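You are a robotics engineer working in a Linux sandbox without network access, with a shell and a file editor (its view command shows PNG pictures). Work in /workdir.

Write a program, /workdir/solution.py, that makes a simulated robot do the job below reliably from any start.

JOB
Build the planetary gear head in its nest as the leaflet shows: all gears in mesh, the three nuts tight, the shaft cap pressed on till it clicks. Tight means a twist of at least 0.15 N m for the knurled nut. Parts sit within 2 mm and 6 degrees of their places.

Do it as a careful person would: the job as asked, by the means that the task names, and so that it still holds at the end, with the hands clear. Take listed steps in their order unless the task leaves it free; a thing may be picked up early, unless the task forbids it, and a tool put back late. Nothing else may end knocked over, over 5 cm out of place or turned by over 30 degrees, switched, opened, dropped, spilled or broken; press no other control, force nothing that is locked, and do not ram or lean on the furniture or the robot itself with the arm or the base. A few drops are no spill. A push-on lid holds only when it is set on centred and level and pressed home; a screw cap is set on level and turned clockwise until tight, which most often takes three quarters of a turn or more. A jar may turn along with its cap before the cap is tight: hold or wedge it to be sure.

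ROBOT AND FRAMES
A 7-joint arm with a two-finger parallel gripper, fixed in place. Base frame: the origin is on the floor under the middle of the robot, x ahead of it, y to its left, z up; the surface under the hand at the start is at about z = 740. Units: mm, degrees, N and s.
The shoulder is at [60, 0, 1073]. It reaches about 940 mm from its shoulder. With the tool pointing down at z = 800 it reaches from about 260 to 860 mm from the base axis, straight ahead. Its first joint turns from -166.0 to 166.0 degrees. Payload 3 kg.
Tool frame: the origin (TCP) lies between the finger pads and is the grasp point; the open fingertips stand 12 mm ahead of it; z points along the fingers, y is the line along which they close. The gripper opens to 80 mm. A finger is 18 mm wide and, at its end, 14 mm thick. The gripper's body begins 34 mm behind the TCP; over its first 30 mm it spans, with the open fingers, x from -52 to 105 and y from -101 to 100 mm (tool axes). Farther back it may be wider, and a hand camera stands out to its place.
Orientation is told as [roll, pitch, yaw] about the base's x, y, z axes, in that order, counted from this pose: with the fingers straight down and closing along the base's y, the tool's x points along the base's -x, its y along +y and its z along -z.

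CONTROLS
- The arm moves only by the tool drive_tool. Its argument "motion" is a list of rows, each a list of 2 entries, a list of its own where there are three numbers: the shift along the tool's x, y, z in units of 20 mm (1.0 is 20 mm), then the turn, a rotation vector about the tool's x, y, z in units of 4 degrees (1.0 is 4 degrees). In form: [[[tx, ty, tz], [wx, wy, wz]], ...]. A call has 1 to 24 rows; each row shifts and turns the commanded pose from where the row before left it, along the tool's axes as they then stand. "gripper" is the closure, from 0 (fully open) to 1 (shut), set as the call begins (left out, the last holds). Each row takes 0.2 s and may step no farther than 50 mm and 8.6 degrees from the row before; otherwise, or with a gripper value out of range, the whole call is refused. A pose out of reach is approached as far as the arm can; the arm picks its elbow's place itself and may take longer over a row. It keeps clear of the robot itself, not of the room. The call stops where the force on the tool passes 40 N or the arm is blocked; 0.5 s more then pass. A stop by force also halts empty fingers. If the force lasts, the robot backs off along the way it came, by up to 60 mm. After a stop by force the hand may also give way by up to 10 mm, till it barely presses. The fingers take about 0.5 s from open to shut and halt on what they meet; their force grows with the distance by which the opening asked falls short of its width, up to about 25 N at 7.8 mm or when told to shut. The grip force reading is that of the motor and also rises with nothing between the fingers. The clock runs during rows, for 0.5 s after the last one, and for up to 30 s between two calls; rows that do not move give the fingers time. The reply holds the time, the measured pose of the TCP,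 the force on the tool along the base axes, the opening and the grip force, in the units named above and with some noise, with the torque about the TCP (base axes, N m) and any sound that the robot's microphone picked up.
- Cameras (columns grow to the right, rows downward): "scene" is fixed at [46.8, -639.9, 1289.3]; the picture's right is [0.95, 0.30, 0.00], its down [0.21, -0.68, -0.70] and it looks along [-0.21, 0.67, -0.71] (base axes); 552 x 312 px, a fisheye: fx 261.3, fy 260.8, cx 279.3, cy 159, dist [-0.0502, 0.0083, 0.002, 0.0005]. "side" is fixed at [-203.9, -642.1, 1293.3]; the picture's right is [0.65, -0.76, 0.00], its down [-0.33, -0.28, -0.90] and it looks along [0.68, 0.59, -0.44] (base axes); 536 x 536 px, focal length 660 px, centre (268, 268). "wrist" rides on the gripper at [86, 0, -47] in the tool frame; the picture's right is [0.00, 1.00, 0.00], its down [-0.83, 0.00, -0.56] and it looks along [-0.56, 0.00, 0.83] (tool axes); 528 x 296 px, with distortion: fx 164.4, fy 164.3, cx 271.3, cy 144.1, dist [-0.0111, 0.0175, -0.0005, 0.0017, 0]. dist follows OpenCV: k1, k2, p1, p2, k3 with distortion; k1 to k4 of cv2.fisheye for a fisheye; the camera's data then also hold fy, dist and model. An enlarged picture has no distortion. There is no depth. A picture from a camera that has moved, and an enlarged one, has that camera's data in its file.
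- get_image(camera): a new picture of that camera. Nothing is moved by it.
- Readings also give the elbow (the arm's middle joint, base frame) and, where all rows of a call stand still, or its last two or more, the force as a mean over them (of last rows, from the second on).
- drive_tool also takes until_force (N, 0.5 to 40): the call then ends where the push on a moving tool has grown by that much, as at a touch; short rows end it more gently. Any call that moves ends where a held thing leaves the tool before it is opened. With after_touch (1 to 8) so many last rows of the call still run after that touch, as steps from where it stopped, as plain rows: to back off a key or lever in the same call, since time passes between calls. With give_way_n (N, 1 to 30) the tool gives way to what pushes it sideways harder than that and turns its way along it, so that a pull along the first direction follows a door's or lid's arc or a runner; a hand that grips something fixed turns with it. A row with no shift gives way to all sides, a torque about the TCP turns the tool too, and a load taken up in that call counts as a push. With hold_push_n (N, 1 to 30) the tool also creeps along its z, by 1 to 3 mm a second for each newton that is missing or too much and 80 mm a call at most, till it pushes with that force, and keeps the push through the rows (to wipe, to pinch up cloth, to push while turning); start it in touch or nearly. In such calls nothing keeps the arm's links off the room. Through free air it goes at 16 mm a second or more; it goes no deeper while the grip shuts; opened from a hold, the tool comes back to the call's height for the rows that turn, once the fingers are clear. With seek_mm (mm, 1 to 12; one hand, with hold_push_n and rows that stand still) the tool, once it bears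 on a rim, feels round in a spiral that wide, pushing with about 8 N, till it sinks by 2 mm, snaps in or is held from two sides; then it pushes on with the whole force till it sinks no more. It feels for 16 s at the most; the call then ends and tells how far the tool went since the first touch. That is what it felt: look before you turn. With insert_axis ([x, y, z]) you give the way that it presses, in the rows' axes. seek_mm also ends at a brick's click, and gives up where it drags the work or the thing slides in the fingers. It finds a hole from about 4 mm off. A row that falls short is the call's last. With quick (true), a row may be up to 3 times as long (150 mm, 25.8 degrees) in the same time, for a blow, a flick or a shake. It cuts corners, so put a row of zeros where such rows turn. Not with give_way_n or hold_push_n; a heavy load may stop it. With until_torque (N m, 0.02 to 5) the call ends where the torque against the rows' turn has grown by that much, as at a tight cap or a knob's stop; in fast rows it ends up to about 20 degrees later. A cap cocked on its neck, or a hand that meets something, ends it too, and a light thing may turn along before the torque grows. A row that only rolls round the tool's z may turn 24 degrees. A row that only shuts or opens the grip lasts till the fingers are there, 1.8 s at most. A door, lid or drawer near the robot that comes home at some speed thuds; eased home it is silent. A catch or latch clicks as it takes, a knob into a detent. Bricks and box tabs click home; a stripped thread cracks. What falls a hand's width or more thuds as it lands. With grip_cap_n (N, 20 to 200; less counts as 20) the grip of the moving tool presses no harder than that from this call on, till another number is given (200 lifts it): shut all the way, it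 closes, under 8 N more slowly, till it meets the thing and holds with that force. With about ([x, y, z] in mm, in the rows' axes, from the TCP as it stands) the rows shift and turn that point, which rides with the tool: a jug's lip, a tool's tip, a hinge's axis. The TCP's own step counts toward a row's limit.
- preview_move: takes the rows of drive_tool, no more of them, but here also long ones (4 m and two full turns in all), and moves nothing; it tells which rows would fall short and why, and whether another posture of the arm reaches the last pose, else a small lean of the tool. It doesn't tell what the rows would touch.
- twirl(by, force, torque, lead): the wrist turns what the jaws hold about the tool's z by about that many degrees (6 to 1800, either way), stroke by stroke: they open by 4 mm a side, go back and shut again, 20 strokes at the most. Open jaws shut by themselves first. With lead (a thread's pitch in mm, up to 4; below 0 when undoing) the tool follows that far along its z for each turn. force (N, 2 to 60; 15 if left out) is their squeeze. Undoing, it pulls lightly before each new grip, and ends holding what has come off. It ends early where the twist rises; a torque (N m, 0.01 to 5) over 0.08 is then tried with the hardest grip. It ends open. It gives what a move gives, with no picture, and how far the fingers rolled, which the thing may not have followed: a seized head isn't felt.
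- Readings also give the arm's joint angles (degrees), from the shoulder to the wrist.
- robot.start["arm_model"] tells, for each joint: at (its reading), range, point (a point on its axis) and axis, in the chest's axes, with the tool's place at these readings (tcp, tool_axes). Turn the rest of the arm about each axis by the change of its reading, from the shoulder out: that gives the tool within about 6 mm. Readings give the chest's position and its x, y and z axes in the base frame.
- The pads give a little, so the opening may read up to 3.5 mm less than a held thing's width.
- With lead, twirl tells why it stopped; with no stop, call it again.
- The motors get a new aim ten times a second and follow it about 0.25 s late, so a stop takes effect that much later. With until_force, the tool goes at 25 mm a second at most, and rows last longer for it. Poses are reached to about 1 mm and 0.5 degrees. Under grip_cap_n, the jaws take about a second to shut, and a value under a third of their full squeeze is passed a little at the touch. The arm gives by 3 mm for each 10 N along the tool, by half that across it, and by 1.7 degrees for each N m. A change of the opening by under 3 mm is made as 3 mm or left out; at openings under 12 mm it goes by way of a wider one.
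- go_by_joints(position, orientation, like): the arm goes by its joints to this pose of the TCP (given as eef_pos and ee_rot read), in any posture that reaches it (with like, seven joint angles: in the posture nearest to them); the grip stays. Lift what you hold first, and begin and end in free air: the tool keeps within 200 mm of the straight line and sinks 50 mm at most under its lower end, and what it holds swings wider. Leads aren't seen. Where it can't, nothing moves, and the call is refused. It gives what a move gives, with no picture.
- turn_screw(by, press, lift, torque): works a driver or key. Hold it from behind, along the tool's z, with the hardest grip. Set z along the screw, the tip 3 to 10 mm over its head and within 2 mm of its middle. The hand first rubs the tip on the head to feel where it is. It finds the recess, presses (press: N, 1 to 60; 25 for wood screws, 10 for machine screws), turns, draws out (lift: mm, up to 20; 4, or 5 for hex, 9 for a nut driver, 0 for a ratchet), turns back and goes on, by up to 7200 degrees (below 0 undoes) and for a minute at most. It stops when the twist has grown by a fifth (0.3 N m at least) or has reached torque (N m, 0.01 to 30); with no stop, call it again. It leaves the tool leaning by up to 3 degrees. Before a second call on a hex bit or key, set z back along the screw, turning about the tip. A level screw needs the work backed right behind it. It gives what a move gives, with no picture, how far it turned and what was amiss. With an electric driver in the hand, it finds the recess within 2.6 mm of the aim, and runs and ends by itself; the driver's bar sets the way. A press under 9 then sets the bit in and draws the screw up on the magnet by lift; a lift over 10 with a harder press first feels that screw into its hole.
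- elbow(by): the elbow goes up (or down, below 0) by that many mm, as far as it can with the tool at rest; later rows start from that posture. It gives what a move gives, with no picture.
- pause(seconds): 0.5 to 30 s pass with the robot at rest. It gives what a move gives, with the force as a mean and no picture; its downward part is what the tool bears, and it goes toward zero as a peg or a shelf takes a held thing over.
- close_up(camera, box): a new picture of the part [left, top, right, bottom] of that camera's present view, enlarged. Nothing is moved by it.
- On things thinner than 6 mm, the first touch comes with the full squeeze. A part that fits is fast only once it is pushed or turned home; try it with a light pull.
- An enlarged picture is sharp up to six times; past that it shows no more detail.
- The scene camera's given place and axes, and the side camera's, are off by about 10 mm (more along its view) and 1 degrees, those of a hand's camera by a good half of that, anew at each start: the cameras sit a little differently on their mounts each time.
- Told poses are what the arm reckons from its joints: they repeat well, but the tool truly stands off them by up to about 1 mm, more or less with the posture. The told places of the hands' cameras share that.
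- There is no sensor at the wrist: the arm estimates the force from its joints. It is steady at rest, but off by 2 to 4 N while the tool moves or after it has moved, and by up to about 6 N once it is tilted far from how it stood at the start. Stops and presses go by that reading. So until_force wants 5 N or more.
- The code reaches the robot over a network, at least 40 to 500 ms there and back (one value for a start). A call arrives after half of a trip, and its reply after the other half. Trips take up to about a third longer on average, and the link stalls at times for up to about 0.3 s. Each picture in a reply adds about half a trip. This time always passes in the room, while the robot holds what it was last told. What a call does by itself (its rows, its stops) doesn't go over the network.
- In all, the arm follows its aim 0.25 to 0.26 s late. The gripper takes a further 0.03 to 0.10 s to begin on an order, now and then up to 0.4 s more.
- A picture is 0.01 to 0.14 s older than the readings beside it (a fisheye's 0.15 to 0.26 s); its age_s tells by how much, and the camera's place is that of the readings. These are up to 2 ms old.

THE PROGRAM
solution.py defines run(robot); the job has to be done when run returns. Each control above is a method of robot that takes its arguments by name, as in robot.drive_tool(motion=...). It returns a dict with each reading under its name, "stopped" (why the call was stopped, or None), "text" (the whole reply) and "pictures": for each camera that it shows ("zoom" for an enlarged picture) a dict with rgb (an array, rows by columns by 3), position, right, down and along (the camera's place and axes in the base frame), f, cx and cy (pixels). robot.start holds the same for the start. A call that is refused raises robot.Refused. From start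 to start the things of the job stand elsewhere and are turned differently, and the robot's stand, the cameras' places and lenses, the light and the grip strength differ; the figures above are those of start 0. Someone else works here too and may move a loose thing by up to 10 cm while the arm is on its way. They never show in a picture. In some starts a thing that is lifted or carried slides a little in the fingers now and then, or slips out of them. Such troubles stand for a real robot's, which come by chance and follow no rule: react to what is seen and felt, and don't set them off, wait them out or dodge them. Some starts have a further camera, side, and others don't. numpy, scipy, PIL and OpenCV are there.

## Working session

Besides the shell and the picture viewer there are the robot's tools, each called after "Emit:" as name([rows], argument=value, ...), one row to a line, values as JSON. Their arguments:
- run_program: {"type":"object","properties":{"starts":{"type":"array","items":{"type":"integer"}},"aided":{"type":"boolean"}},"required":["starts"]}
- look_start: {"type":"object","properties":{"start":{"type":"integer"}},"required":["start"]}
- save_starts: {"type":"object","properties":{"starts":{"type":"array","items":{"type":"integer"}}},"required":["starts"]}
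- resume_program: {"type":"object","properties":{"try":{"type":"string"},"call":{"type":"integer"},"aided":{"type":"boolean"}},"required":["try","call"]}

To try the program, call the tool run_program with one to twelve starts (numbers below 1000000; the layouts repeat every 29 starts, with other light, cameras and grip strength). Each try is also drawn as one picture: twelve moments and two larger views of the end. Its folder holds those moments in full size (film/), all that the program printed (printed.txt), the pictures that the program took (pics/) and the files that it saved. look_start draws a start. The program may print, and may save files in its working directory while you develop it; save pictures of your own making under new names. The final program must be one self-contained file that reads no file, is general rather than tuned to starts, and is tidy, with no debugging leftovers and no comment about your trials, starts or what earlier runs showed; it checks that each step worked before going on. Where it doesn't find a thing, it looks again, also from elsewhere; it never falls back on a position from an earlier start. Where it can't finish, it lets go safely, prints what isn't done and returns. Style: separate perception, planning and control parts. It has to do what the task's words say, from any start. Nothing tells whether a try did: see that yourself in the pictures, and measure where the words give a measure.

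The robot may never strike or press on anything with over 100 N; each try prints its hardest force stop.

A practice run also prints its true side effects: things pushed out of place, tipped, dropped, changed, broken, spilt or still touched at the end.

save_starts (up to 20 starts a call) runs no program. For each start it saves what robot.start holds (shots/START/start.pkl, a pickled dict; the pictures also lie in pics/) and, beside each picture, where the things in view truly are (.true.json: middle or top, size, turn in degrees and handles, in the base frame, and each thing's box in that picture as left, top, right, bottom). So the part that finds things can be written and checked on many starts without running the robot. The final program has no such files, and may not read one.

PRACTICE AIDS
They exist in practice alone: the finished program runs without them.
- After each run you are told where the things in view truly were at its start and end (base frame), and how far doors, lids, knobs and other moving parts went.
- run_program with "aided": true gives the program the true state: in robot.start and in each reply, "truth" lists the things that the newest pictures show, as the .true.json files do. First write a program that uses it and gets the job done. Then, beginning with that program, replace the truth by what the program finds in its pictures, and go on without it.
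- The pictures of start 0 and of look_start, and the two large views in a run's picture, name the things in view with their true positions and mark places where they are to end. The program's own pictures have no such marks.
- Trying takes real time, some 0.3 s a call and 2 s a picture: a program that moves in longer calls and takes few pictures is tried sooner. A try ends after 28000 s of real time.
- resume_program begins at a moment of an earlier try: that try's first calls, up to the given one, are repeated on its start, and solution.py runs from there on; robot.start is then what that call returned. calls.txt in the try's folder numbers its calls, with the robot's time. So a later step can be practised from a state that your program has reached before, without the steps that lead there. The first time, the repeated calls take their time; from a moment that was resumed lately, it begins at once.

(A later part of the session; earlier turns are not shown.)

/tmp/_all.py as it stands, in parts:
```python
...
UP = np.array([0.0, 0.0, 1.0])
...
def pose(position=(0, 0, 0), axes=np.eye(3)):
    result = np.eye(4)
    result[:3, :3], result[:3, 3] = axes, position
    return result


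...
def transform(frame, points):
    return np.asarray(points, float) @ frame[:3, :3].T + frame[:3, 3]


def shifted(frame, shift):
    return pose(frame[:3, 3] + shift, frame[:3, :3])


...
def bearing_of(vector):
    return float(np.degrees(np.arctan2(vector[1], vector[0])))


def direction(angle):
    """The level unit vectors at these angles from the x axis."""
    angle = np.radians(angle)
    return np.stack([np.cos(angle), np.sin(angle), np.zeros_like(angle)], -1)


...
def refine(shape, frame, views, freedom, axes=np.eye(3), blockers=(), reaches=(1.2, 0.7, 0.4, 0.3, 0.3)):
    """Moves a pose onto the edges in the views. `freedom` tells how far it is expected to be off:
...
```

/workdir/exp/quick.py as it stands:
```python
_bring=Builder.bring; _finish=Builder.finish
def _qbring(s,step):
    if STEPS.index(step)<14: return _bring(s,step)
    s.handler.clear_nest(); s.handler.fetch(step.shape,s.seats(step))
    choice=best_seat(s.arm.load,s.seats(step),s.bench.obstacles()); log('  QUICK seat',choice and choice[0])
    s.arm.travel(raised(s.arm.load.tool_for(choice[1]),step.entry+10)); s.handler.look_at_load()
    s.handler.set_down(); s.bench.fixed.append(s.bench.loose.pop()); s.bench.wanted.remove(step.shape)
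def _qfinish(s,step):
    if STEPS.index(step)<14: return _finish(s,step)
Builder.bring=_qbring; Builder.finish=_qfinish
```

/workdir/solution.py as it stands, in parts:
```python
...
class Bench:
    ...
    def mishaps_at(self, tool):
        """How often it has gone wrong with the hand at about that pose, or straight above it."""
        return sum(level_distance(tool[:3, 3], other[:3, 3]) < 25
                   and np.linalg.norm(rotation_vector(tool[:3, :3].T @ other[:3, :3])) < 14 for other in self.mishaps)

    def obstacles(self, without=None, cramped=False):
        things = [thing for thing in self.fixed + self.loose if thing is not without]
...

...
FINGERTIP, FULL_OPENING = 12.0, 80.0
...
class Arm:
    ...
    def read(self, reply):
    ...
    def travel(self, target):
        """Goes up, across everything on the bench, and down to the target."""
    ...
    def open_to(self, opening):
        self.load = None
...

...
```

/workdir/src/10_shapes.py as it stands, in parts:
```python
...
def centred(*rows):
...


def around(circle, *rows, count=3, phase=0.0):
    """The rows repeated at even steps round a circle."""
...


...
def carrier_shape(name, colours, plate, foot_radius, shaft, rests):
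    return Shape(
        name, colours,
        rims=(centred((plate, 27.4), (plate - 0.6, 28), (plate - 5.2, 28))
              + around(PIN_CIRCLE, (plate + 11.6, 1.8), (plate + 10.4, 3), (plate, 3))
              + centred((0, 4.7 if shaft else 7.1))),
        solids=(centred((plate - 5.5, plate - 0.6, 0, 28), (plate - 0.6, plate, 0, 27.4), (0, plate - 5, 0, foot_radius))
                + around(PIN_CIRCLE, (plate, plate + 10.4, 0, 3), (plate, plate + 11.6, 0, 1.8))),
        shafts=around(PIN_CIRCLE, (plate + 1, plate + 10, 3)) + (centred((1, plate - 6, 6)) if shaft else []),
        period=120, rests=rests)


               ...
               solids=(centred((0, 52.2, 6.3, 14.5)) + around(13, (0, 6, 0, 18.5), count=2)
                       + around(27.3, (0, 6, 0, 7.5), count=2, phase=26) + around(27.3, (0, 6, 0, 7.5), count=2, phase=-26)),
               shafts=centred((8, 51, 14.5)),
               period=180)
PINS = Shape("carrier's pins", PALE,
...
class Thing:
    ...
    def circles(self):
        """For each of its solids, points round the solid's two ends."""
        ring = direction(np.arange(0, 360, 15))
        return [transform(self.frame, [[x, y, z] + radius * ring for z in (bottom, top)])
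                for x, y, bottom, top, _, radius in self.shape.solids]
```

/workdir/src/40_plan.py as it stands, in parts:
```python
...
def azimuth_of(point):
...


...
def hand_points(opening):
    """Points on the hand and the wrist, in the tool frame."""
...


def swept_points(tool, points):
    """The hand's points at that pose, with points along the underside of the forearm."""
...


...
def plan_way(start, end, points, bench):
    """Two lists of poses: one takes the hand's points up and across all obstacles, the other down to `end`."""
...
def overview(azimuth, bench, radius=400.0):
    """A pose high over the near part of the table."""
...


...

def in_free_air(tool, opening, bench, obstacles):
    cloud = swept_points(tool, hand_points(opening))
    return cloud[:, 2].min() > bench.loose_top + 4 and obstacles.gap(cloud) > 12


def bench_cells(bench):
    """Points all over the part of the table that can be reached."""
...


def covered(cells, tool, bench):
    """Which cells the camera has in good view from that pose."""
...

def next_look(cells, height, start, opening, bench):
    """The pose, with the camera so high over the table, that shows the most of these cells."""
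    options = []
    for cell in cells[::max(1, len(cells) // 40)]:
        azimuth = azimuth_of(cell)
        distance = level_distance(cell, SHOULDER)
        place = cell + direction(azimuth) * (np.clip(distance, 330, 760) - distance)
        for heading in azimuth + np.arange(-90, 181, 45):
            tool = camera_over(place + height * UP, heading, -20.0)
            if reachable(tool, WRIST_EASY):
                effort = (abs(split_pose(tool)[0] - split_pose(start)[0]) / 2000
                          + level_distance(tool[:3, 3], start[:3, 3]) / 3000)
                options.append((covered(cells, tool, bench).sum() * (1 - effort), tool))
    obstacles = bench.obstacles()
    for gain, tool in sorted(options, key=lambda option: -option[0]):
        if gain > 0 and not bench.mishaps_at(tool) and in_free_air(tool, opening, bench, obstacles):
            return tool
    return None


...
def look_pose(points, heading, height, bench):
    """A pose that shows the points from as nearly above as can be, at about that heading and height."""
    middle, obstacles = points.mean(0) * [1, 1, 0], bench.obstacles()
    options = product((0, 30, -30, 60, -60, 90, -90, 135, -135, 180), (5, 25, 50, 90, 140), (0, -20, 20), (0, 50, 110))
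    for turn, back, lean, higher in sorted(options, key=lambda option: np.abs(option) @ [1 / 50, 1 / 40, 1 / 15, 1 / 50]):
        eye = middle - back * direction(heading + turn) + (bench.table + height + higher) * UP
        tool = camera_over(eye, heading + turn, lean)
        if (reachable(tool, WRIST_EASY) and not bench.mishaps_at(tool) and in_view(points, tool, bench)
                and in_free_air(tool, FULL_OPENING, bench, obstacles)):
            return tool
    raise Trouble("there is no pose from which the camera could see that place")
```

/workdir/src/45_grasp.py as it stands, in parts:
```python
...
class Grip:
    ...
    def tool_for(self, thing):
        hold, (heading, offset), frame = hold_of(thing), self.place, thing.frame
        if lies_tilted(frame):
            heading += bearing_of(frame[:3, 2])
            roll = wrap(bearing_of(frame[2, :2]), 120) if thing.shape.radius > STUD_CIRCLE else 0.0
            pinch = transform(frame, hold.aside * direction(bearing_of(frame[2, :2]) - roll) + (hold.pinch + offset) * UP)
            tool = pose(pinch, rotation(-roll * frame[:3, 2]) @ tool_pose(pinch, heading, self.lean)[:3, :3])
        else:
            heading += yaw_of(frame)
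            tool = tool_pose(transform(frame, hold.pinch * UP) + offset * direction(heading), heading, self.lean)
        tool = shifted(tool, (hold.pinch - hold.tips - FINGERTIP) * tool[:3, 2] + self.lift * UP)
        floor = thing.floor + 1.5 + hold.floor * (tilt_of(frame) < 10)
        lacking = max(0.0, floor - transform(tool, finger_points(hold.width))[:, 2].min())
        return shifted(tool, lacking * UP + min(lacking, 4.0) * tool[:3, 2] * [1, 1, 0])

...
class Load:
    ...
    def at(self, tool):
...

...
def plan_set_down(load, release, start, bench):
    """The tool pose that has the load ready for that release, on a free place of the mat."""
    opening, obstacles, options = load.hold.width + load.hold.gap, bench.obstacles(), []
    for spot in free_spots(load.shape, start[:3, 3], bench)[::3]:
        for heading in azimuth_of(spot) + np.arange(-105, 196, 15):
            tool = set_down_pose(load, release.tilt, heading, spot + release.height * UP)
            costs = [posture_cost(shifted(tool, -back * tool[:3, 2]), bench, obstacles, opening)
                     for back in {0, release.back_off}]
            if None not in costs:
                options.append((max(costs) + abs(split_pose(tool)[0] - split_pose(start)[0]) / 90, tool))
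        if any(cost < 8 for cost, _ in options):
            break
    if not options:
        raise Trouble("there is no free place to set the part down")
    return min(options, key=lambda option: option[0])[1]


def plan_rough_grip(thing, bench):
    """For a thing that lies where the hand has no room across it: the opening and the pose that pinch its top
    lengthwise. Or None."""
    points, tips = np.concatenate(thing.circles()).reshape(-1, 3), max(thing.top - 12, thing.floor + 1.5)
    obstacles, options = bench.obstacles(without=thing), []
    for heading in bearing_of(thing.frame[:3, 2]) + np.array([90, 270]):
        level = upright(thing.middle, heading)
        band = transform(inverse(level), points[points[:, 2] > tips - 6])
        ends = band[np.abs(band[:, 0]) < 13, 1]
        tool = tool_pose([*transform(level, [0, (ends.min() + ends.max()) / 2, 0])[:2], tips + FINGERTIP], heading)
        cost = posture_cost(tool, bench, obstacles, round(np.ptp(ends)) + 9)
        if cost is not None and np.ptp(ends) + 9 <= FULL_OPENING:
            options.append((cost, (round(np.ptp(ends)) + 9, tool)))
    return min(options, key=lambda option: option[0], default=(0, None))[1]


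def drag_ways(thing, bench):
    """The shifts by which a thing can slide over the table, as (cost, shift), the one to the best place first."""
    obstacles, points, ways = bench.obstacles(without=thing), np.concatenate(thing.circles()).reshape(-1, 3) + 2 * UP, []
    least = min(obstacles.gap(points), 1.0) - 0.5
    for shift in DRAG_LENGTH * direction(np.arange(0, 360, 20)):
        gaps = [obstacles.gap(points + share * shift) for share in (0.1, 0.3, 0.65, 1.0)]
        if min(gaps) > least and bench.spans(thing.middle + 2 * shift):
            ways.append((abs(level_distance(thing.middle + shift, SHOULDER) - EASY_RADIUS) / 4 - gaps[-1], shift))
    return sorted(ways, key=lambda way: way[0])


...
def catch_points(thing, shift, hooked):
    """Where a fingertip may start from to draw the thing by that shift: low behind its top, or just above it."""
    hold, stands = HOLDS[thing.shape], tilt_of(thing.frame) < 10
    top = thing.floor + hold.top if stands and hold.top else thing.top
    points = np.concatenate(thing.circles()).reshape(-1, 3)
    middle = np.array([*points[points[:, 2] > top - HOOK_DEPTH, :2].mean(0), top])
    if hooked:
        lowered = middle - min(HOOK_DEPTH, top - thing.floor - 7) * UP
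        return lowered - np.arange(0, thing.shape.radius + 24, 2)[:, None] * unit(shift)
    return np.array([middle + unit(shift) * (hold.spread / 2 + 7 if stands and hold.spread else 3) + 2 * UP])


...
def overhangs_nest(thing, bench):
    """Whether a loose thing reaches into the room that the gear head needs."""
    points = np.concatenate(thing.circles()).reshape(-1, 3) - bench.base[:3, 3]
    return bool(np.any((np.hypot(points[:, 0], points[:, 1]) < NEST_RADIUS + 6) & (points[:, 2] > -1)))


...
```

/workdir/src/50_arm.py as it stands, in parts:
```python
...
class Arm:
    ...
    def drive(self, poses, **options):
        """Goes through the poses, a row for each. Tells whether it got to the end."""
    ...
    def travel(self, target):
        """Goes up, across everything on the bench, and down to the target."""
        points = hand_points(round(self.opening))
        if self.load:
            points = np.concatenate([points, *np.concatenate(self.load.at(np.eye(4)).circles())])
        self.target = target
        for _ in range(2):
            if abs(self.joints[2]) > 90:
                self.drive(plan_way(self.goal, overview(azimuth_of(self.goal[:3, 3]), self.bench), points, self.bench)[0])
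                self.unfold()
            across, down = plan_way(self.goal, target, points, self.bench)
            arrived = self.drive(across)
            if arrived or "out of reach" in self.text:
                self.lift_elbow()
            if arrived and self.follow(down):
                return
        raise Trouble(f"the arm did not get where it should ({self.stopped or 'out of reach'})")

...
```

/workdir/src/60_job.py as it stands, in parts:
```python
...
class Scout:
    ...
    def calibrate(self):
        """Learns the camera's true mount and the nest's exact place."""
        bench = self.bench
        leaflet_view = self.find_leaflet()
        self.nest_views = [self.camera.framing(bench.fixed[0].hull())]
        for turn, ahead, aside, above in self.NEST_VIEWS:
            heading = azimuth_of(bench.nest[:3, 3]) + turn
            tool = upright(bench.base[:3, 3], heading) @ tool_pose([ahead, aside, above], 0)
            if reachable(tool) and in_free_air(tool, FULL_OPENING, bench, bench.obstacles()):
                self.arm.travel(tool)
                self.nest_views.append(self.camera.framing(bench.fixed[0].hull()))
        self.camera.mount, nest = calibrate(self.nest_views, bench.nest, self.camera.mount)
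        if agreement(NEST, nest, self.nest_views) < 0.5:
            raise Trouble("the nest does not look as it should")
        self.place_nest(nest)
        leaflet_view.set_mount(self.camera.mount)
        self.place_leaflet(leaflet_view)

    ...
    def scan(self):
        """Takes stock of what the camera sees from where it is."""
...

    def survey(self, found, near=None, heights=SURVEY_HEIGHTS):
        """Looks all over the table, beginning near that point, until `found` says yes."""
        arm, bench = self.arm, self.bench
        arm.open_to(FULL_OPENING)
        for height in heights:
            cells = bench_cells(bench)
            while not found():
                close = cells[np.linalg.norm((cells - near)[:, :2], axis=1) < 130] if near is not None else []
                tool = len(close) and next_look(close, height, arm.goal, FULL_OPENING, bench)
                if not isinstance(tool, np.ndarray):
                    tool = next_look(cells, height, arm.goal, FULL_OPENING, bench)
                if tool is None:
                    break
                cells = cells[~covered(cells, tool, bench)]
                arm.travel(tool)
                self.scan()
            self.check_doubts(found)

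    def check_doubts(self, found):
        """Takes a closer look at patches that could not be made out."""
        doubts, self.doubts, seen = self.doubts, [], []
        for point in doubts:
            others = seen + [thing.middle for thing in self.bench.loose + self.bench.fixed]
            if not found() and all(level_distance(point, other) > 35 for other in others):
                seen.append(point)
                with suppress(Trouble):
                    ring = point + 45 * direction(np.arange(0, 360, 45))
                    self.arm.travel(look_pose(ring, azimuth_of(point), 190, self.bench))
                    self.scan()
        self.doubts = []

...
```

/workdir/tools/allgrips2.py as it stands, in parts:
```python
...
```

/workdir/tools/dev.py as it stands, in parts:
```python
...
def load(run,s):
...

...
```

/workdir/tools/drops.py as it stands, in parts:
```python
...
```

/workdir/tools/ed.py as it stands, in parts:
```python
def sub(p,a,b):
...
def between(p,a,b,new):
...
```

```bash
cd /workdir && cat src/27_identify.py
```

```text
LEAST_LIKENESS, LEAST_AGREEMENT, PLAIN_AGREEMENT = 0.24, 0.25, 0.55


def resting_pose(shape, tilt, yaw, point):
    """The shape at rest on a level surface, with its middle over the point."""
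    axes = rotation([0, 0, yaw]) @ tilted(tilt)
    return pose(point - axes[:, 2] * shape.height / 2 * [1, 1, 0] - shape.lowest(axes) * UP, axes)


def resting_poses(shape, tilt, point):
    """The ways in which the shape rests at that tilt that look different."""
    if 0 < tilt < 180:
        yaws = range(0, 180 if shape.reversible else 360, 15 if shape.radius + shape.height < 40 else 5)
    else:
        yaws = range(0, shape.period, 8) if shape.keyed else [0]
    return [resting_pose(shape, tilt, yaw, point) for yaw in yaws]


def best_cover(shape, frames, view, evidence):
    """Shifts each pose to where its outline covers the most of the evidence.
    Gives (pixels covered, pose) for each, best first."""
    shrink = min(1.0, 12 / (shape.radius + shape.height / 2) / view.scale_at(frames[0][:3, 3]))
    small = cv2.resize(evidence, None, fx=shrink, fy=shrink, interpolation=cv2.INTER_AREA)
    results = []
    for frame in frames:
        thing = Thing(shape, frame)
        corner = view.project(thing.middle) * shrink - 24
        stamp = paint(np.zeros((49, 49), np.uint8), thing, lambda points: view.project(points) * shrink - corner)
        sums = cv2.filter2D(small, -1, stamp.astype(np.float32), borderType=cv2.BORDER_CONSTANT)
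        pixel = (np.array(np.unravel_index(sums.argmax(), sums.shape)[::-1]) + 0.5) / shrink - 0.5
        results.append((sums.max() / shrink ** 2, shifted(frame, view.ground(pixel, thing.middle[2]) - thing.middle)))
    return sorted(results, key=lambda result: -result[0])


def spins_of(shape, frame):
    """The pose, turned about the shape's own axis to all angles that look different."""
    return [frame @ upright([0, 0, 0], spin) for spin in (range(0, shape.period, 5) if shape.keyed else [0])]


def lies_tilted(frame):
    return 10 < tilt_of(frame) < 170


def fit_resting(shape, guesses, view, reach, blockers=()):
    """The resting pose near one of the guesses that lies best on the view's edges."""
    found = search(shape, guesses, view, shift_grid(reach, min(0.8, reach / 6)), min(0.5, reach / 8), blockers)
    if not found:
        return None
    frame, spin = found[0][1], 3 * shape.keyed
    if not lies_tilted(frame):
        return refine(shape, frame, [view], [2, 2, 0, 0, 0, spin], blockers=blockers)
    frame = refine(shape, frame, [view], [2, 2, 0, 0, 0, 8], blockers=blockers, reaches=(2, 1.5, 1, 0.7))
    return refine(shape, frame, [view], [1, 1, 1, 2, 2, spin], frame[:3, :3], blockers)


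def colour_of(thing, view, mat, strange, hidden, bare):
    """The name of a thing's colour. Shiny parts mirror the mat in their flanks; matt ones do not."""
    within = silhouette(view, [thing]) & ~hidden
    around_it = silhouette(view, [thing], 14.0) & ~silhouette(view, [thing], 4.0) & bare
    if (within & (strange > 0.5)).sum() < 20:
        return None
    tints = view.tints - (np.median(view.tints[around_it], 0) if around_it.any() else mat)
    reds, blues, greens = tints[within & (strange > 0.5)].T
    if np.mean(blues - reds > 0.1) > 0.15:
        return "blue" if np.mean(blues - reds > 0.1) > 0.75 else "partly blue"
    if np.median(blues) < -0.1:
        return "golden"
    if np.median(greens) < -0.3:
        return "black"
    low, high = np.percentile(tints[within][:, 0], [15, 75])
    slant = np.degrees(np.arccos(unit(view.eye - thing.middle)[2]))
    return "matt" if low > np.interp(slant, [0, 12, 45], [0.57, 0.71, 0.76]) * high else "shiny"


def hue_mask(shape, view, mat):
    """The pixels whose hue the shape can have."""
    red, blue, _ = np.moveaxis(view.tints - mat, 2, 0)
    golden, bluish = blue < -0.12, blue - red > 0.1
    return {"golden": golden, "blue": bluish, "partly blue": ~golden}.get(shape.colours[0], ~golden & ~bluish)


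def likeness(thing, view, own, hidden):
    """How well a thing's edges and outline match the picture, from 0 to 1; `own` holds the pixels that may be its."""
    within = silhouette(view, [thing]) & ~hidden
    labels, _ = ndimage.label(own & silhouette(view, [thing], 12.0))
    blob = own & np.isin(labels, np.unique(labels[within & own]))
    shared = (within & blob).sum()
    overlap = shared / max(shared + (blob & ~within).sum() + 0.35 * (within & ~blob).sum(), 1)
    return agreement(thing.shape, thing.frame, [view]) * overlap * min(1.0, 1.3 * view.shows(thing.hull()).mean())


def on_supports(shape, frames, view, nest):
    """Poses that were taken to rest on the table, slid along the line of sight to each level that is there to
    rest on: the table, the nest's plate or its disc. Gives a list of poses for each."""
    middle = Thing(shape, frames[0]).middle
    levels = [frames]
    for height in (PLATE_TOP, NEST_TOP):
        shift = (view.eye - middle) * height / (view.eye - middle)[2]
        x, y, _ = transform(inverse(nest), middle + shift)
        if np.hypot(x, y) < NEST_RADIUS if height == NEST_TOP else max(abs(x), abs(y)) < PLATE_HALF + 3:
            levels.append([shifted(frame, shift) for frame in frames])
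    return levels


def identify(view, mat, bench, patch, expected=None):
    """The part that is in view about the patch, a set of points on the table, and not yet known; or None.
    A thing that is expected there is tried in its own pose too."""
    strange, hidden = unexplained(view, mat, bench, bench.fixed + bench.loose)
    bare = (strange < 0.2) & ~hidden & ~nest_pixels(view, mat, bench.nest)
    near = np.zeros(hidden.shape, np.uint8)
    cv2.fillConvexPoly(near, cv2.convexHull(np.round(view.project(patch)).astype(np.int32)), 1)
    near = cv2.distanceTransform(1 - near, cv2.DIST_L2, 3) < 25 * view.scale_at(patch.mean(0))
    options = []
    for shape in dict.fromkeys(bench.wanted + [HOLDER]):
        own = (strange > 0.5) & hue_mask(shape, view, mat) & ~hidden
        evidence = np.where(own, near, -0.35 * ~hidden).astype(np.float32)
        for tilt in shape.rests:
            covers = best_cover(shape, resting_poses(shape, tilt, patch.mean(0)), view, evidence)
            frames = [frame for _, frame in covers[:max(3, len(covers) // 12) if 0 < tilt < 180 else 1]]
            prior = 1 if tilt == 0 else 0.72 if shape.radius < 20 else 0.85
            levels = on_supports(shape, frames, view, bench.nest)
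            if expected and expected.shape is shape and shape.falls_to(tilt_of(expected.frame)) == tilt:
                levels.append([expected.frame])
            options.append((covers[0][0], shape, levels, own, prior))
    enough = max(30, 0.35 * max(option[0] for option in options))
    best, best_score = None, LEAST_LIKENESS
    for _, shape, levels, own, prior in [option for option in options if option[0] > enough]:
        for guesses in levels:
            frame = fit_resting(shape, [spun for guess in guesses for spun in spins_of(shape, guess)], view, 7.0)
            score = 0 if frame is None else prior * likeness(Thing(shape, frame), view, own, hidden)
            if score > best_score and colour_of(Thing(shape, frame), view, mat, strange, hidden, bare) in shape.colours:
                best, best_score = Thing(shape, frame), score
    return best


def tooth_phase(view, frame):
    """By how much a planet gear's nearest tooth is turned from the x axis of that frame."""
    angles = np.arange(0, 360, 0.5)
    points = transform(frame, 10 * direction(angles) + 11.8 * UP)
    light = view.sample(view.tone, view.project(points)[None])[0][:, [0, 2]].sum(1)
    light -= ndimage.uniform_filter1d(light, len(angles) // PLANET_TEETH, mode="wrap")
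    wave = (light * np.exp(1j * np.radians(angles * PLANET_TEETH)))[view.shows(points)].sum()
    return float(np.degrees(np.angle(wave)) / PLANET_TEETH)


def measure(thing, views, blockers):
    """The thing's pose from close views, and how well it agrees with the worst of those that show it."""
    shape, frame = thing.shape, thing.frame
    views = [view for view in views if len(outline(shape, frame, view, blockers)[0]) > 30]
    if not views:
        return frame, 0.0
    frame = search(shape, [frame], views[-1], shift_grid(3, 0.4), 0.3, blockers)[0][1]
    if lies_tilted(frame):
        freedom, axes = [2, 2, 2, 3, 3, 3 * shape.keyed], frame[:3, :3]
    else:
        freedom, axes = [2, 2, 1.5, 0, 0, 2 * shape.keyed], np.eye(3)
    frame = refine(shape, frame, views, freedom, axes, blockers, reaches=(2, 1.2, 0.7, 0.4, 0.3))
    return frame, min(agreement(shape, frame, [view], blockers) for view in views)


def measure_either_way_up(thing, views, blockers):
    """As `measure`, but also tries the thing upside down, as it looks much the same from straight above."""
    frame, score = measure(thing, views, blockers)
    if 180 in thing.shape.rests and not lies_tilted(frame) and score < PLAIN_AGREEMENT:
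        other, other_score = measure(Thing(thing.shape, frame).reversed(), views, blockers)
        if other_score > score + 0.08:
            return other, other_score
    return frame, score


def fit_gripped(thing, pinch, view, blockers):
    """The pose of a thing that the fingers have just shut on, at that height of it, and drawn to their middle."""
    pinched = transform(inverse(view.tool) @ thing.frame, pinch * UP)
    frame = shifted(thing.frame, -pinched[1] * view.tool[:3, 1])
    freedom = [1.5, 1.5, 0, 0, 0, 3 * (thing.shape.keyed or lies_tilted(frame))]
    return refine(thing.shape, frame, [view], freedom, blockers=blockers, reaches=(1.8, 1.2, 0.7, 0.4, 0.3))


def fit_held(shape, frame, view):
    """The pose of a part in the hand, which may have slid down or swung round the pads since it had this one."""
    axes, pads = view.tool[:3, :3], pose(view.tool[:3, 3] + 7 * view.tool[:3, 2], view.tool[:3, :3])
    still = refine(shape, frame, [view], [0.25, 0.5, 0.25, 0.3, 0.5, 1.0 * shape.keyed], axes)
    swings = [pads @ pose(axes=rotation([0, angle, 0])) @ inverse(pads) @ frame for angle in range(-12, 13, 2)]
    slid = search(shape, swings, view, np.arange(-10, 2.1, 0.3)[:, None] * UP, 0.3)[0][1]
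    slid = refine(shape, slid, [view], [0.4, 0.5, 1.5, 0.5, 3, 1.5 * shape.keyed], axes)
    scores = [agreement(shape, option, [view]) for option in (still, slid)]
    return (slid, scores[1]) if scores[1] > scores[0] + 0.06 else (still, scores[0])


def fit_pins(pins, planets, view, blockers):
    """The pose of a carrier's pins, which may have turned; the first so many carry planet gears."""
    shape = PINS
    for x, y, _ in PIN_CIRCLE * direction(120 * np.arange(planets)):
        shape = replace(shape, rims=shape.rims + [(x, y, *rim[2:]) for rim in STEEL_PLANET.rims],
                        solids=shape.solids + [(x, y, *solid[2:]) for solid in STEEL_PLANET.solids])
    guesses = [pins @ upright([0, 0, 0], turn) for turn in np.arange(-24, 24.1, 1.5)]
    frame = search(shape, guesses, view, shift_grid(0.6, 0.6), 0.4, blockers)[0][1]
    frame = refine(shape, shifted(frame, pins[:3, 3] - frame[:3, 3]), [view], [0.2, 0.2, 0.3, 0, 0, 2], blockers=blockers)
    return upright([*frame[:2, 3], pins[2, 3]], yaw_of(frame))


def fit_seated(shape, seat, view, highest, blockers):
    """The pose of a part that is on its seat or stuck up to so far above it."""
    turns = range(-20, 21, 2) if shape in (OUTPUT_CARRIER, STAGE_CARRIER) else [0]
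    guesses = [seat @ upright([0, 0, 0], turn) for turn in turns]
    fits = []
    for heights in (np.arange(-1.5, 1.6, 0.3), np.arange(2, highest, 0.3)):
        for _, frame in search(shape, guesses, view, heights[:, None] * UP, 0.3, blockers)[:1]:
            frame = refine(shape, frame, [view], [0.4, 0.4, 1.5, 1, 1, 2 * shape.keyed], blockers=blockers)
            fits.append((agreement(shape, frame, [view], blockers), frame))
    score, frame = max(fits, key=lambda fit: fit[0], default=(0.0, seat))
    return frame, score
```

```bash
cd /workdir && python3 tools/drops.py 20 2>&1 | tail -60 | cut -c1-200; cat src/25_find.py
```

```text
028_start0 tall ring gear/0 call 181 dt 4 to nest 53 z 893.8 from 128
028_start7 output carrier/0 call 162 dt 3 to nest 140 z 872.6 from 140
029_start0 bearing/0 call 118 dt 14 to nest 2 z 811.9 from 124
029_start21 steel planet gear/2 call 269 dt 3 to nest 425 z 824.7 from 425
030_start21 tall ring gear/0 call 193 dt 3 to nest 263 z 856.6 from 263
030_start21 knurled nut/0 call 555 dt 5 to nest 167 z 799.0 from 89
030_start21 knurled nut/1 call 601 dt 1 to nest 200 z 775.0 from 200
030_start7 nylon planet gear/1 call 654 dt 8 to nest 25 z 880.8 from 182
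031_start0 knurled nut/0 call 290 dt 4 to nest 274 z 879.5 from 325
031_start21 short ring gear/0 call 409 dt 4 to nest 357 z 874.8 from 357
031_start3 knurled nut/0 call 320 dt 5 to nest 192 z 880.7 from 279
031_start3 knurled nut/0 call 387 dt 5 to nest 160 z 840.9 from 144
037_start0 short ring gear/0 call 308 dt 1 to nest 203 z 772.3 from 203
037_start0 short ring gear/0 call 329 dt 3 to nest 195 z 841.3 from 195
037_start0 bearing/0 call 688 dt 3 to nest 419 z 818.2 from 419
037_start21 knurled nut/0 call 538 dt 5 to nest 112 z 838.1 from 89
037_start21 knurled nut/1 call 614 dt 6 to nest 45 z 880.6 from 192
037_start21 knurled nut/1 call 674 dt 5 to nest 72 z 900.1 from 217
037_start3 steel planet gear/1 call 256 dt 3 to nest 271 z 822.4 from 271
037_start3 steel planet gear/2 call 302 dt 1 to nest 441 z 771.5 from 441
037_start62 output carrier/0 call 175 dt 3 to nest 315 z 846.3 from 315
037_start7 nylon planet gear/1 call 386 dt 6 to nest 101 z 876.5 from 358
038_start104 short ring gear/0 call 401 dt 4 to nest 190 z 840.0 from 190
038_start110 stage carrier/0 call 307 dt 4 to nest 202 z 876.1 from 202
038_start110 input pinion/0 call 496 dt 3 to nest 488 z 853.1 from 488
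038_start110 knurled nut/1 call 616 dt 11 to nest 183 z 880.4 from 187
038_start110 knurled nut/1 call 639 dt 3 to nest 380 z 831.7 from 380
038_start110 knurled nut/1 call 658 dt 3 to nest 196 z 800.8 from 196
038_start110 knurled nut/2 call 792 dt 3 to nest 289 z 801.5 from 290
039_start118 steel planet gear/2 call 310 dt 6 to nest 253 z 875.6 from 434
039_start118 nylon planet gear/1 call 433 dt 3 to nest 261 z 826.0 from 261
039_start118 input pinion/0 call 502 dt 4 to nest 92 z 830.1 from 92
039_start120 output carrier/0 call 203 dt 4 to nest 107 z 846.3 from 107
039_start120 output carrier/0 call 246 dt 22 to nest 1 z 821.0 from 191
039_start120 stage carrier/0 call 396 dt 5 to nest 191 z 871.5 from 215
039_start128 nylon planet gear/2 call 474 dt 2 to nest 476 z 829.6 from 475
039_start142 output carrier/0 call 152 dt 2 to nest 142 z 810.3 from 142
039_start142 stage carrier/0 call 327 dt 4 to nest 95 z 871.8 from 109
039_start142 stage carrier/0 call 407 dt 3 to nest 195 z 878.0 from 195


# ======================================================================================
# Perception: finding the nest, the leaflet and the parts on the green mat
# ======================================================================================

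def plan_grid(frame, xs, ys):
    """A grid of points in a frame's level plane; rows run along its x."""
    x, y = np.meshgrid(xs, ys, indexing="ij")
    return transform(frame, np.dstack([x, y, np.zeros_like(x)]))


def from_above(view, mask, grid):
    """A mask of the picture, laid onto the grid."""
    return (view.sample(mask.astype(np.float32), view.project(grid)) > 0.5) & view.shows(grid)


def is_blue(tints):
    return (tints[..., 1] - tints[..., 0] > 0.6) & (tints[..., 1] > 0.1)


def spot_nest(view, table):
    """The place where a disc of the nest's size is bluest, if it is mostly blue."""
    steps = np.arange(-700.0, 700.0, 4.0)
    grid = plan_grid(upright([*view.eye[:2], table + NEST_TOP]), steps, steps)
    disc = cv2.getStructuringElement(cv2.MORPH_ELLIPSE, (29, 29)).astype(np.float32)
    share = cv2.filter2D(from_above(view, is_blue(view.tints), grid).astype(np.float32), -1, disc / disc.sum())
    if share.max() < 0.62:
        return None
    return grid[np.unravel_index(share.argmax(), share.shape)] - NEST_TOP * UP


def fit_nest(view, spot):
    """The pose of the nest near that spot, or None. The camera may be well off along its line of sight."""
    guesses = [upright(spot + nearer * unit(view.eye - spot), yaw)
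               for yaw, nearer in product(range(0, 360, 5), range(-26, 27, 13))]
    fits = [refine(NEST, nest, [view], [5, 5, 8, 1, 1, 3], reaches=(3, 2, 1.5, 1, 0.7))
            for _, nest in search(NEST, guesses, view, shift_grid(28, 2.0), 1.5)[:6]]
    nest = max(fits, key=lambda fit: agreement(NEST, fit, [view]), default=None)
    if nest is None or agreement(NEST, nest, [view]) < 0.45:
        return None
    along = view.camera[:3, 2]
    return upright(nest[:3, 3] + along * (spot[2] - nest[2, 3]) / along[2], yaw_of(nest))


def mat_colour(view, nest):
    """The mat's colour, taken from a ring round the nest."""
    distance = np.linalg.norm(view.ground(view.pixels(), nest[2, 3]) - nest[:3, 3], axis=-1)
    return np.median(view.tints[(distance > 100) & (distance < 190)], axis=0)


def off_mat(view, mat, sheen=0.0):
    """How surely each pixel shows something else than the mat, from 0 to 1."""
    red, blue, _ = np.moveaxis(view.tints - mat, 2, 0)
    return np.clip(np.maximum(red - 0.13 - 0.7 * sheen, blue - 0.22) / 0.14, 0, 1).astype(np.float32)


def find_leaflet(view, mat, nest):
    """The leaflet's stand, from the near edge of the large pale patch behind the nest."""
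    step = 2.0
    xs, ys = np.arange(110, 480, step), np.arange(-420, 420, step)
    patch = from_above(view, off_mat(view, mat) > 0.5, plan_grid(nest, xs, ys))
    patch = cv2.morphologyEx(ndimage.binary_fill_holes(patch).astype(np.uint8), cv2.MORPH_OPEN, np.ones((9, 9)))
    seen = patch.any(0)
    starts = patch[1:] > patch[:-1]
    edge = np.array([(xs[row + 1], ys[column]) for row, column in np.argwhere(starts & seen)]).reshape(-1, 2)
    best = np.zeros(len(edge), bool)
    for angle in np.arange(-30, 30.1, 0.5):
        along = edge @ direction(angle)[:2]
        counts, bins = np.histogram(along, np.arange(0, 700, 2.0))
        near = np.abs(along - bins[ndimage.uniform_filter1d(counts, 3).argmax()] - 1) < 3.5
        best = near if near.sum() > best.sum() else best
    if best.sum() * step < 200:
        return None
    slope, offset = np.polyfit(edge[best, 1], edge[best, 0], 1)
    foot = nest @ upright([offset, 0, 0], -np.degrees(np.arctan(slope)))
    ys = np.arange(-450, 450, step)
    face = plan_grid(foot @ pose(axes=rotation([0, LEAFLET_LEAN - 90, 0])), np.arange(14.0, 32.0, 2.0), ys)
    strip = from_above(view, off_mat(view, mat) > 0.5, face).mean(0) > 0.5
    runs, _ = ndimage.label(strip)
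    ends = ys[runs == np.bincount(runs[strip]).argmax()][[0, -1]]
    half_width = (ends[1] - ends[0]) / 2
    return (foot @ upright([0, ends.mean(), 0]), half_width) if 150 < half_width < 330 else None


def paint(mask, thing, project):
    """Draws the outline of a thing, filled, into a mask."""
    def fill(points, value):
        cv2.fillConvexPoly(mask, cv2.convexHull(np.round(points * 8).astype(np.int32)), value, shift=3)

    for (*_, bore, radius), ends in zip(thing.shape.solids, thing.circles()):
        pixels = np.clip(project(ends), -2000, 3000)
        fill(pixels.reshape(-1, 2), 1)
        if bore > 20:
            middles = pixels.mean(1, keepdims=True)
            holes = (middles + (pixels - middles) * bore / radius).astype(np.float32)
            area, hole = cv2.intersectConvexConvex(*holes)
            if area > 0:
                fill(hole.reshape(-1, 2), 0)
    return mask


def silhouette(view, things, margin=0.0):
    """Where the things are in the picture, widened by so many mm."""
    covered = np.zeros(view.rgb.shape[:2], bool)
    for thing in things:
        if (thing.middle - view.eye) @ view.camera[:3, 2] > thing.shape.radius:
            mask = paint(np.zeros(covered.shape, np.uint8), thing, view.project)
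            if mask.any():
                width = margin * view.scale_at(thing.middle) + (1.5 if margin else 0)
                covered |= cv2.distanceTransform(1 - mask, cv2.DIST_L2, 3) <= width
    return covered


def nest_pixels(view, mat, nest):
    """The pixels that show the nest itself: its blue disc and its dark plate."""
    corners = (PLATE_HALF + 3) * np.sqrt(2) * direction(np.arange(45, 360, 90))
    plate = np.zeros(view.rgb.shape[:2], np.uint8)
    pixels = view.project(transform(nest, np.concatenate([corners, corners + PLATE_TOP * UP])))
    cv2.fillConvexPoly(plate, cv2.convexHull(np.round(np.clip(pixels, -2000, 3000)).astype(np.int32)), 1)
    within = silhouette(view, [Thing(NEST, nest)], 3.0) | plate.astype(bool)
    blue = ndimage.binary_dilation(is_blue(view.tints), iterations=2)
    on_mat = off_mat(view, mat) < 0.2
    dark = view.tints[..., 2] < (np.median(view.tints[on_mat][:, 2]) if on_mat.any() else mat[2]) - 0.05
    return within & (blue | dark & (view.tints[..., 1] - mat[1] > -0.2))


def sheen_of(view, mat, table):
    """How much paler than elsewhere the mat is about each pixel, where it mirrors a lamp."""
    shrink = min(1.0, 0.1 / view.scale_at(view.ground(view.pixels().mean((0, 1)), table)))
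    paler = cv2.resize(view.tints[..., 0] - mat[0], None, fx=shrink, fy=shrink, interpolation=cv2.INTER_AREA)
    paler = np.clip(ndimage.grey_opening(paler, size=11), 0, 0.18).astype(np.float32)
    return cv2.resize(paler, view.rgb.shape[1::-1], interpolation=cv2.INTER_LINEAR)


def unexplained(view, mat, bench, things):
    """For each pixel, from 0 to 1, how surely it shows something that is neither mat nor nest; and
    which pixels tell nothing, since the fingers, the leaflet, the wall or these things are there."""
    ground = view.ground(view.pixels(), bench.table)
    hidden = view.behind_fingers(ground, 2.5) | silhouette(view, [t for t in things if t.shape is not NEST], 3.0)
    for block in bench.blocks:
        hidden |= block.hides(ground, view.eye, 6.0)
    return off_mat(view, mat, sheen_of(view, mat, bench.table)) * ~nest_pixels(view, mat, bench.nest), hidden


def vanished(view, mat, bench):
    """The loose things whose places are in plain view and show only the mat."""
    strange, hidden = unexplained(view, mat, bench, bench.fixed)
    gone = []
    for thing in bench.loose:
        if view.shows(thing.hull()).all() and unit(view.eye - thing.middle)[2] > 0.65:
            within = silhouette(view, [thing])
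            if within.any() and np.mean(hidden[within]) < 0.1 and np.mean(strange[within]) < 0.12:
                gone.append(thing)
    return gone


def new_patches(view, mat, bench, widest_angle):
    """The patches of a part's size that nothing known explains, as points on the table; the largest first."""
    strange, hidden = unexplained(view, mat, bench, bench.fixed + bench.loose)
    labels, _ = ndimage.label(ndimage.binary_closing((strange > 0.5) & ~hidden, np.ones((3, 3))), np.ones((3, 3)))
    patches = []
    for index, box in enumerate(ndimage.find_objects(labels)):
        pixels = np.argwhere(labels[box] == index + 1)[:, ::-1] + [box[1].start, box[0].start]
        points = view.ground(pixels.astype(float), bench.table)
        middle = points.mean(0)
        cell = np.cross(*(view.ground(pixels.mean(0) + np.eye(2), bench.table)
                          - view.ground(pixels.mean(0), bench.table)))
        area = len(pixels) * abs(cell[2])
        angle = np.degrees(np.arccos(unit(view.eye - middle)[2]))
        whole = view.contains(pixels).all() and np.ptp(points, axis=0).max() < 330
        if whole and area > 90 and angle < widest_angle and bench.spans(middle):
            patches.append((area, points))
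    return [points for _, points in sorted(patches, key=lambda patch: -patch[0])]
```

```bash
cd /workdir && cat > /tmp/e2.py <<'EOF'
exec(open('/workdir/tools/ed.py').read())
sub('45_grasp.py','if any(cost < 8 for cost, _ in options):','if any(cost < 4 for cost, _ in options):')
between('60_job.py','    def survey(self','    def check_doubts','''    def survey(self, found, near=None, heights=SURVEY_HEIGHTS):
        """Looks all over the table, beginning near that point, until `found` says yes."""
        arm, bench = self.arm, self.bench
        arm.open_to(FULL_OPENING)
        for height in heights:
            cells = bench_cells(bench)
            while not found() and (tool := next_look(cells, near, height, arm.goal, bench)) is not None:
                cells = cells[~covered(cells, tool, bench)]
                arm.travel(tool)
                self.scan()
            self.check_doubts(found)

''')
sub('40_plan.py','''def next_look(cells, height, start, opening, bench):
    """The pose, with the camera so high over the table, that shows the most of these cells."""''','''def widest_look(cells, height, start, bench):
    """The pose, with the camera so high over the table, that shows the most of these cells; or None."""''')
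sub('40_plan.py','''        if gain > 0 and not bench.mishaps_at(tool) and in_free_air(tool, opening, bench, obstacles):
            return tool
    return None
''','''        if gain > 0 and not bench.mishaps_at(tool) and in_free_air(tool, bench, obstacles):
            return tool
    return None


def next_look(cells, near, height, start, bench):
    """As `widest_look`, but the cells near that point, if one is given, come first."""
    close = cells[:0] if near is None else cells[np.linalg.norm((cells - near)[:, :2], axis=1) < 130]
    tool = widest_look(close, height, start, bench)
    return widest_look(cells, height, start, bench) if tool is None else tool
''')
sub('40_plan.py','''def in_free_air(tool, opening, bench, obstacles):
    cloud = swept_points(tool, hand_points(opening))''','''def in_free_air(tool, bench, obstacles):
    cloud = swept_points(tool, hand_points(FULL_OPENING))''')
sub('40_plan.py','in_free_air(tool, FULL_OPENING, bench, obstacles)','in_free_air(tool, bench, obstacles)')
sub('60_job.py','in_free_air(tool, FULL_OPENING, bench, bench.obstacles())','in_free_air(tool, bench, bench.obstacles())')
EOF
python3 /tmp/e2.py; grep -n -E "next_look|in_free_air" -r src exp/trace.py exp/quick.py exp/harness.py; python3 tools/build.py; awk 'length>120{print FILENAME":"FNR": "length}' src/*; python3 -m pyflakes solution.py 2>&1 | head; cat exp/trace.py
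```

```text
src/40_plan.py:193:def in_free_air(tool, bench, obstacles):
src/40_plan.py:232:        if gain > 0 and not bench.mishaps_at(tool) and in_free_air(tool, bench, obstacles):
src/40_plan.py:237:def next_look(cells, near, height, start, bench):
src/40_plan.py:260:                and in_free_air(tool, bench, obstacles)):
src/60_job.py:69:            if reachable(tool) and in_free_air(tool, bench, bench.obstacles()):
src/60_job.py:144:            while not found() and (tool := next_look(cells, near, height, arm.goal, bench)) is not None:
built 2678 lines
src/10_shapes.py:122: 121
src/10_shapes.py:168: 125
src/27_identify.py:200: 122
src/40_plan.py:256: 122
src/45_grasp.py:74: 122
src/45_grasp.py:276: 121
src/50_arm.py:121: 122
python3.13: No module named pyflakes
import sys as _sys, functools as _ft
_G=globals(); _ctx={}; _rec=[]
def _d(x):
    if isinstance(x,Thing): return x.shape.name+' '+describe(x.frame)
    if isinstance(x,Shape): return x.name
    if isinstance(x,Step): return '%s/%d'%(x.shape.name,x.place)
    if isinstance(x,Grip): return 'grip%s lean %d gap %d'%(tuple(round(float(p),1) for p in x.place),x.lean,x.gap)
    if isinstance(x,np.ndarray) and x.shape==(4,4): return describe(x)
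    if isinstance(x,(tuple,list)): return '('+', '.join(_d(y) for y in x[:4])+')' if len(x)<5 else '[%d]'%len(x)
    if isinstance(x,(float,np.floating)): return '%.2f'%x
    if isinstance(x,View): return 'view'
    if callable(x): return 'fn'
    return str(x)[:60]
def _wrap(owner,name,pre=False,post=None):
    fn=owner[name] if isinstance(owner,dict) else getattr(owner,name)
    @_ft.wraps(fn)
    def w(*a,**k):
        args=a if isinstance(owner,dict) else a[1:]
        if pre: log('>',name,*[_d(x) for x in args])
        try: r=fn(*a,**k)
        except Trouble as e:
            if pre: log('!',name,e)
            raise
        if post: post(r,*a)
        return r
    if isinstance(owner,dict): owner[name]=w
    else: setattr(owner,name,w)
def _pack(v): return (cv2.imencode('.png',v.rgb)[1].tobytes(),dict(position=v.told[:3,3],right=v.told[:3,0],down=v.told[:3,1],along=v.told[:3,2],f=v.focal[0],fy=v.focal[1],cx=v.centre[0]+.5,cy=v.centre[1]+.5,dist=v.lens),v.tool,v.opening,_ctx['camera'].mount.copy())
def _keep(tag,views,*extra):
    b=_ctx['bench']; T=lambda L:[(t.shape.name,t.frame) for t in L]
    with open('rec.pkl','ab') as f: pickle.dump((tag,_shots[0],[_pack(v) for v in views],extra,dict(table=b.table,nest=b.nest,fixed=T(b.fixed),loose=T(b.loose),wanted=[s.name for s in b.wanted],blocks=[(k.normals,k.offsets) for k in b.blocks],mat=_ctx['scout'].mat)),f)
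def _rel(f): return describe(inverse(_ctx['bench'].base)@f)
def _p_identify(r,v,mat,b,patch,exp=None):
    who=_sys._getframe(2).f_code.co_name; log('  identify',who,patch.mean(0)[:2],'->',_d(r))
    if who!='scan' or r is None or _ctx.get('late'): shot('id '+who,v,[(r.shape,r.frame)] if r else [])
    _keep('identify',[v],patch,r and (r.shape.name,r.frame))
def _p_measure(r,t,vs,bl): log('  measure',_d(r[0]),'moved',(r[0][:3,3]-t.position),'score %.2f'%r[1]); shot('measure',vs[-1],[(t.shape,r[0])],bl); _keep('measure',vs,t.shape.name,t.frame)
def _p_held(r,sh,f,v):
    g0,g1=inverse(v.tool)@f,inverse(v.tool)@r[0]; log('  held',sh.name,g1[:3,3],'change',g1[:3,3]-g0[:3,3],rotation_vector(g1[:3,:3]@g0[:3,:3].T),'score %.2f'%r[1],'phase %.1f'%tooth_phase(v,r[0]) if sh.period==24 else ''); shot('held',v,[(sh,r[0])]); _keep('held',[v],sh.name,f)
def _p_seated(r,sh,seat,v,hi,bl): log('  seated',sh.name,describe(inverse(seat)@r[0]),'score %.2f'%r[1]); shot('seated',v,[(sh,r[0])],bl); _keep('seated',[v],sh.name,seat,hi)
def _p_pins(r,p,n,v,bl): log('  pins',n,_rel(r)); _keep('pins',[v],p,n)
def _p_cal(r,vs,n,m): log('  cal',r[0],describe(r[1]),['%.2f'%agreement(NEST,r[1],[v]) for v in vs],[(inverse(r[1])@refine(NEST,r[1],[v],[1,1,1,0,0,1]))[:3,3].round(1).tolist() for v in vs]); _keep('cal',vs,n)
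def _p_refine(r,sh,f,vs,*a):
    if _sys._getframe(2).f_code.co_name=='fit_gripped':
        g0,g1=inverse(vs[0].tool)@f,inverse(vs[0].tool)@r; log('  shut',g1[:3,3],'change',g1[:3,3]-g0[:3,3],rotation_vector(g1[:3,:3]@g0[:3,:3].T),'score %.2f'%agreement(sh,r,vs),'phase %.1f'%tooth_phase(vs[0],r) if sh.period==24 else ''); shot('shut',vs[0],[(sh,r)]); _keep('shut',vs,sh.name,f)
_wrap(_G,'identify',post=_p_identify); _wrap(_G,'measure',post=_p_measure); _wrap(_G,'fit_held',post=_p_held); _wrap(_G,'fit_seated',post=_p_seated); _wrap(_G,'fit_pins',post=_p_pins); _wrap(_G,'calibrate',post=_p_cal); _wrap(_G,'refine',post=_p_refine)
_wrap(_G,'new_patches',post=lambda r,v,*a:(log('  patches',len(r)),shot('scan',v),_keep('scan',[v])))
_wrap(_G,'find_leaflet',post=lambda r,v,m,n:log('  leaflet',r and (describe(inverse(n)@r[0]),r[1])))
_wrap(_G,'vanished',post=lambda r,*a:r and log('  vanished',_d(r)))
_wrap(Handler,'plan_grip',post=lambda r,s,t,seats:log('  plan',_d(r),r[0] and 'heading %.0f'%heading_of(r[0].tool_for(t))))
for _n in ('hover','pick','drag','set_down','work_free'): _wrap(Handler,_n,pre=True)
for _n in ('survey','touch_nest','look_closely'): _wrap(Scout,_n,pre=True)
for _n in ('insert','recover','finish'): _wrap(Builder,_n,pre=True)
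_wrap(Handler,'take_off',pre=True); _wrap(Arm,'tighten',post=lambda r,*a:log('  TWIST',r))
_wrap(Builder,'press_home',pre=True,post=lambda r,*a:log('  pressed',r))
def _p_low(r,a,*x):
    if _ctx['bench'].nest is not None: log('     tips %.1f'%(a.tool[2,3]-12-_ctx['bench'].base[2,3]),'load '+_rel(a.load.at(a.tool).frame) if a.load else '')
TORQUE=False; _wrap(Arm,'feel',post=_p_low); _wrap(Arm,'press',post=_p_low)
_inst=Builder.install
def _install(s,step):
    _ctx['late']=True; log('==== STEP',_d(step),'call',s.arm.robot.n,'real %.0f'%(time.time()-_t0))
    if STEPS.index(step)>=STOP_AT: raise Trouble('stop')
    return _inst(s,step)
Builder.install=_install
_si=Scout.__init__
def _sinit(s,arm,camera,bench): _si(s,arm,camera,bench); _ctx.update(scout=s,camera=camera,bench=bench)
Scout.__init__=_sinit
_print=print
def print(*a): log('PRINT',*a)
STOP_AT=99; _run=run; _t0=time.time()
def run(robot):
    try: _run(Spy(robot))
    except Exception: log(traceback.format_exc())
    log('END real %.0f cpu %.0f'%(time.time()-_t0,time.process_time()))
```

```bash
cd /workdir && cat > /tmp/e3.py <<'EOF'
exec(open('/workdir/tools/ed.py').read())
sub('10_shapes.py','''        solids=(centred((plate - 5.5, plate - 0.6, 0, 28), (plate - 0.6, plate, 0, 27.4), (0, plate - 5, 0, foot_radius))
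''','''        solids=(centred((plate - 5.5, plate - 0.6, 0, 28), (plate - 0.6, plate, 0, 27.4),
                        (0, plate - 5, 0, foot_radius))
''')
sub('10_shapes.py','''                       + around(27.3, (0, 6, 0, 7.5), count=2, phase=26) + around(27.3, (0, 6, 0, 7.5), count=2, phase=-26)),
''','''                       + around(27.3, (0, 6, 0, 7.5), count=2, phase=26)
                       + around(27.3, (0, 6, 0, 7.5), count=2, phase=-26)),
''')
sub('27_identify.py','''    frame = refine(shape, shifted(frame, pins[:3, 3] - frame[:3, 3]), [view], [0.2, 0.2, 0.3, 0, 0, 2], blockers=blockers)
''','''    frame = refine(shape, pose(pins[:3, 3], frame[:3, :3]), [view], [0.2, 0.2, 0.3, 0, 0, 2], blockers=blockers)
''')
sub('40_plan.py','''    for turn, back, lean, higher in sorted(options, key=lambda option: np.abs(option) @ [1 / 50, 1 / 40, 1 / 15, 1 / 50]):
''','''    for turn, back, lean, higher in sorted(options, key=lambda option: (np.abs(option) / [50, 40, 15, 50]).sum()):
''')
sub('45_grasp.py','''            pinch = transform(frame, hold.aside * direction(bearing_of(frame[2, :2]) - roll) + (hold.pinch + offset) * UP)
''','''            aside = hold.aside * direction(bearing_of(frame[2, :2]) - roll)
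            pinch = transform(frame, aside + (hold.pinch + offset) * UP)
''')
sub('45_grasp.py','''    obstacles, points, ways = bench.obstacles(without=thing), np.concatenate(thing.circles()).reshape(-1, 3) + 2 * UP, []
''','''    obstacles, points, ways = bench.obstacles(without=thing), thing.points() + 2 * UP, []
''')
sub('45_grasp.py','''np.concatenate(thing.circles()).reshape(-1, 3), max(thing.top''','''thing.points(), max(thing.top''')
sub('45_grasp.py','''    points = np.concatenate(thing.circles()).reshape(-1, 3)
''','''    points = thing.points()
''')
sub('45_grasp.py','''np.concatenate(thing.circles()).reshape(-1, 3) - bench''','''thing.points() - bench''')
sub('50_arm.py','''np.concatenate([points, *np.concatenate(self.load.at(np.eye(4)).circles())])''','''np.concatenate([points, self.load.at(np.eye(4)).points()])''')
sub('10_shapes.py','''                for x, y, bottom, top, _, radius in self.shape.solids]
''','''                for x, y, bottom, top, _, radius in self.shape.solids]

    def points(self):
        return np.concatenate(self.circles()).reshape(-1, 3)
''')
sub('50_arm.py','''                self.drive(plan_way(self.goal, overview(azimuth_of(self.goal[:3, 3]), self.bench), points, self.bench)[0])
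''','''                high = overview(azimuth_of(self.goal[:3, 3]), self.bench)
                self.drive(plan_way(self.goal, high, points, self.bench)[0])
''')
EOF
python3 /tmp/e3.py; awk 'length>120{print FILENAME":"FNR": "length}' src/*; grep -n "circles()" src/*; cat tools/build.py; time python3 tools/allgrips2.py 5 8 15 2 | cut -c1-400; python3 tools/build.py exp/trace.py
```

```text
src/10_shapes.py:218:        return np.concatenate(self.circles()).reshape(-1, 3)
src/25_find.py:91:    for (*_, bore, radius), ends in zip(thing.shape.solids, thing.circles()):
import sys, glob, base64, pickle, zlib
src=''.join(open(f).read() for f in sorted(glob.glob('/workdir/src/*.py')))
args=sys.argv[1:]
if args:
    src+='\n\n'+open('/workdir/exp/harness.py').read()
    for a in args:
        if a.endswith('.pkl'): src+='\nSTATE=%r\n'%base64.b64encode(zlib.compress(open(a,'rb').read()))
        elif a.endswith('.py'): src+='\n\n'+open(a).read()
        else: src+='\n'+a+'\n'
open('/workdir/solution.py','w').write(src); compile(src,'solution.py','exec'); print('built',len(src.splitlines()),'lines')
5 (25s) DRAG steel planet gear open 80 lean 36 heading -197 stretch 714 gap 11.4 body 42; move steel planet gear(0,lean -34->0); DRAG short ring gear open 80 lean 0 heading 41 stretch 407 gap 28.6 body 66; move knurled nut(0,lean 18->0)
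8 (54s) DRAG bearing open 80 lean 0 heading -318 stretch 410 gap 16.3 body 57; ROUGH output carrier 29; move output carrier(64,lean 0->0); DRAG steel planet gear open 80 lean 46 heading -127 stretch 714 gap 3.8 body 9; move steel planet gear(0,lean 18->0); move nylon planet gear(0,lean 22->0); move input flange(0,lean 26->0)
15 (28s) move output carrier(0,lean 0->0); move steel planet gear(0,lean 8->0); move knurled nut(0,lean -57->0)
2 (23s) move bearing(0,lean -10->0); DRAG output carrier open 80 lean 0 heading 59 stretch 295 gap 12.3 body 91; move output carrier(63,lean 26->0); move input pinion(0,lean 8->0)
built 2798 lines
real	1m16.319s
user	1m59.890s
sys	0m10.047s
```

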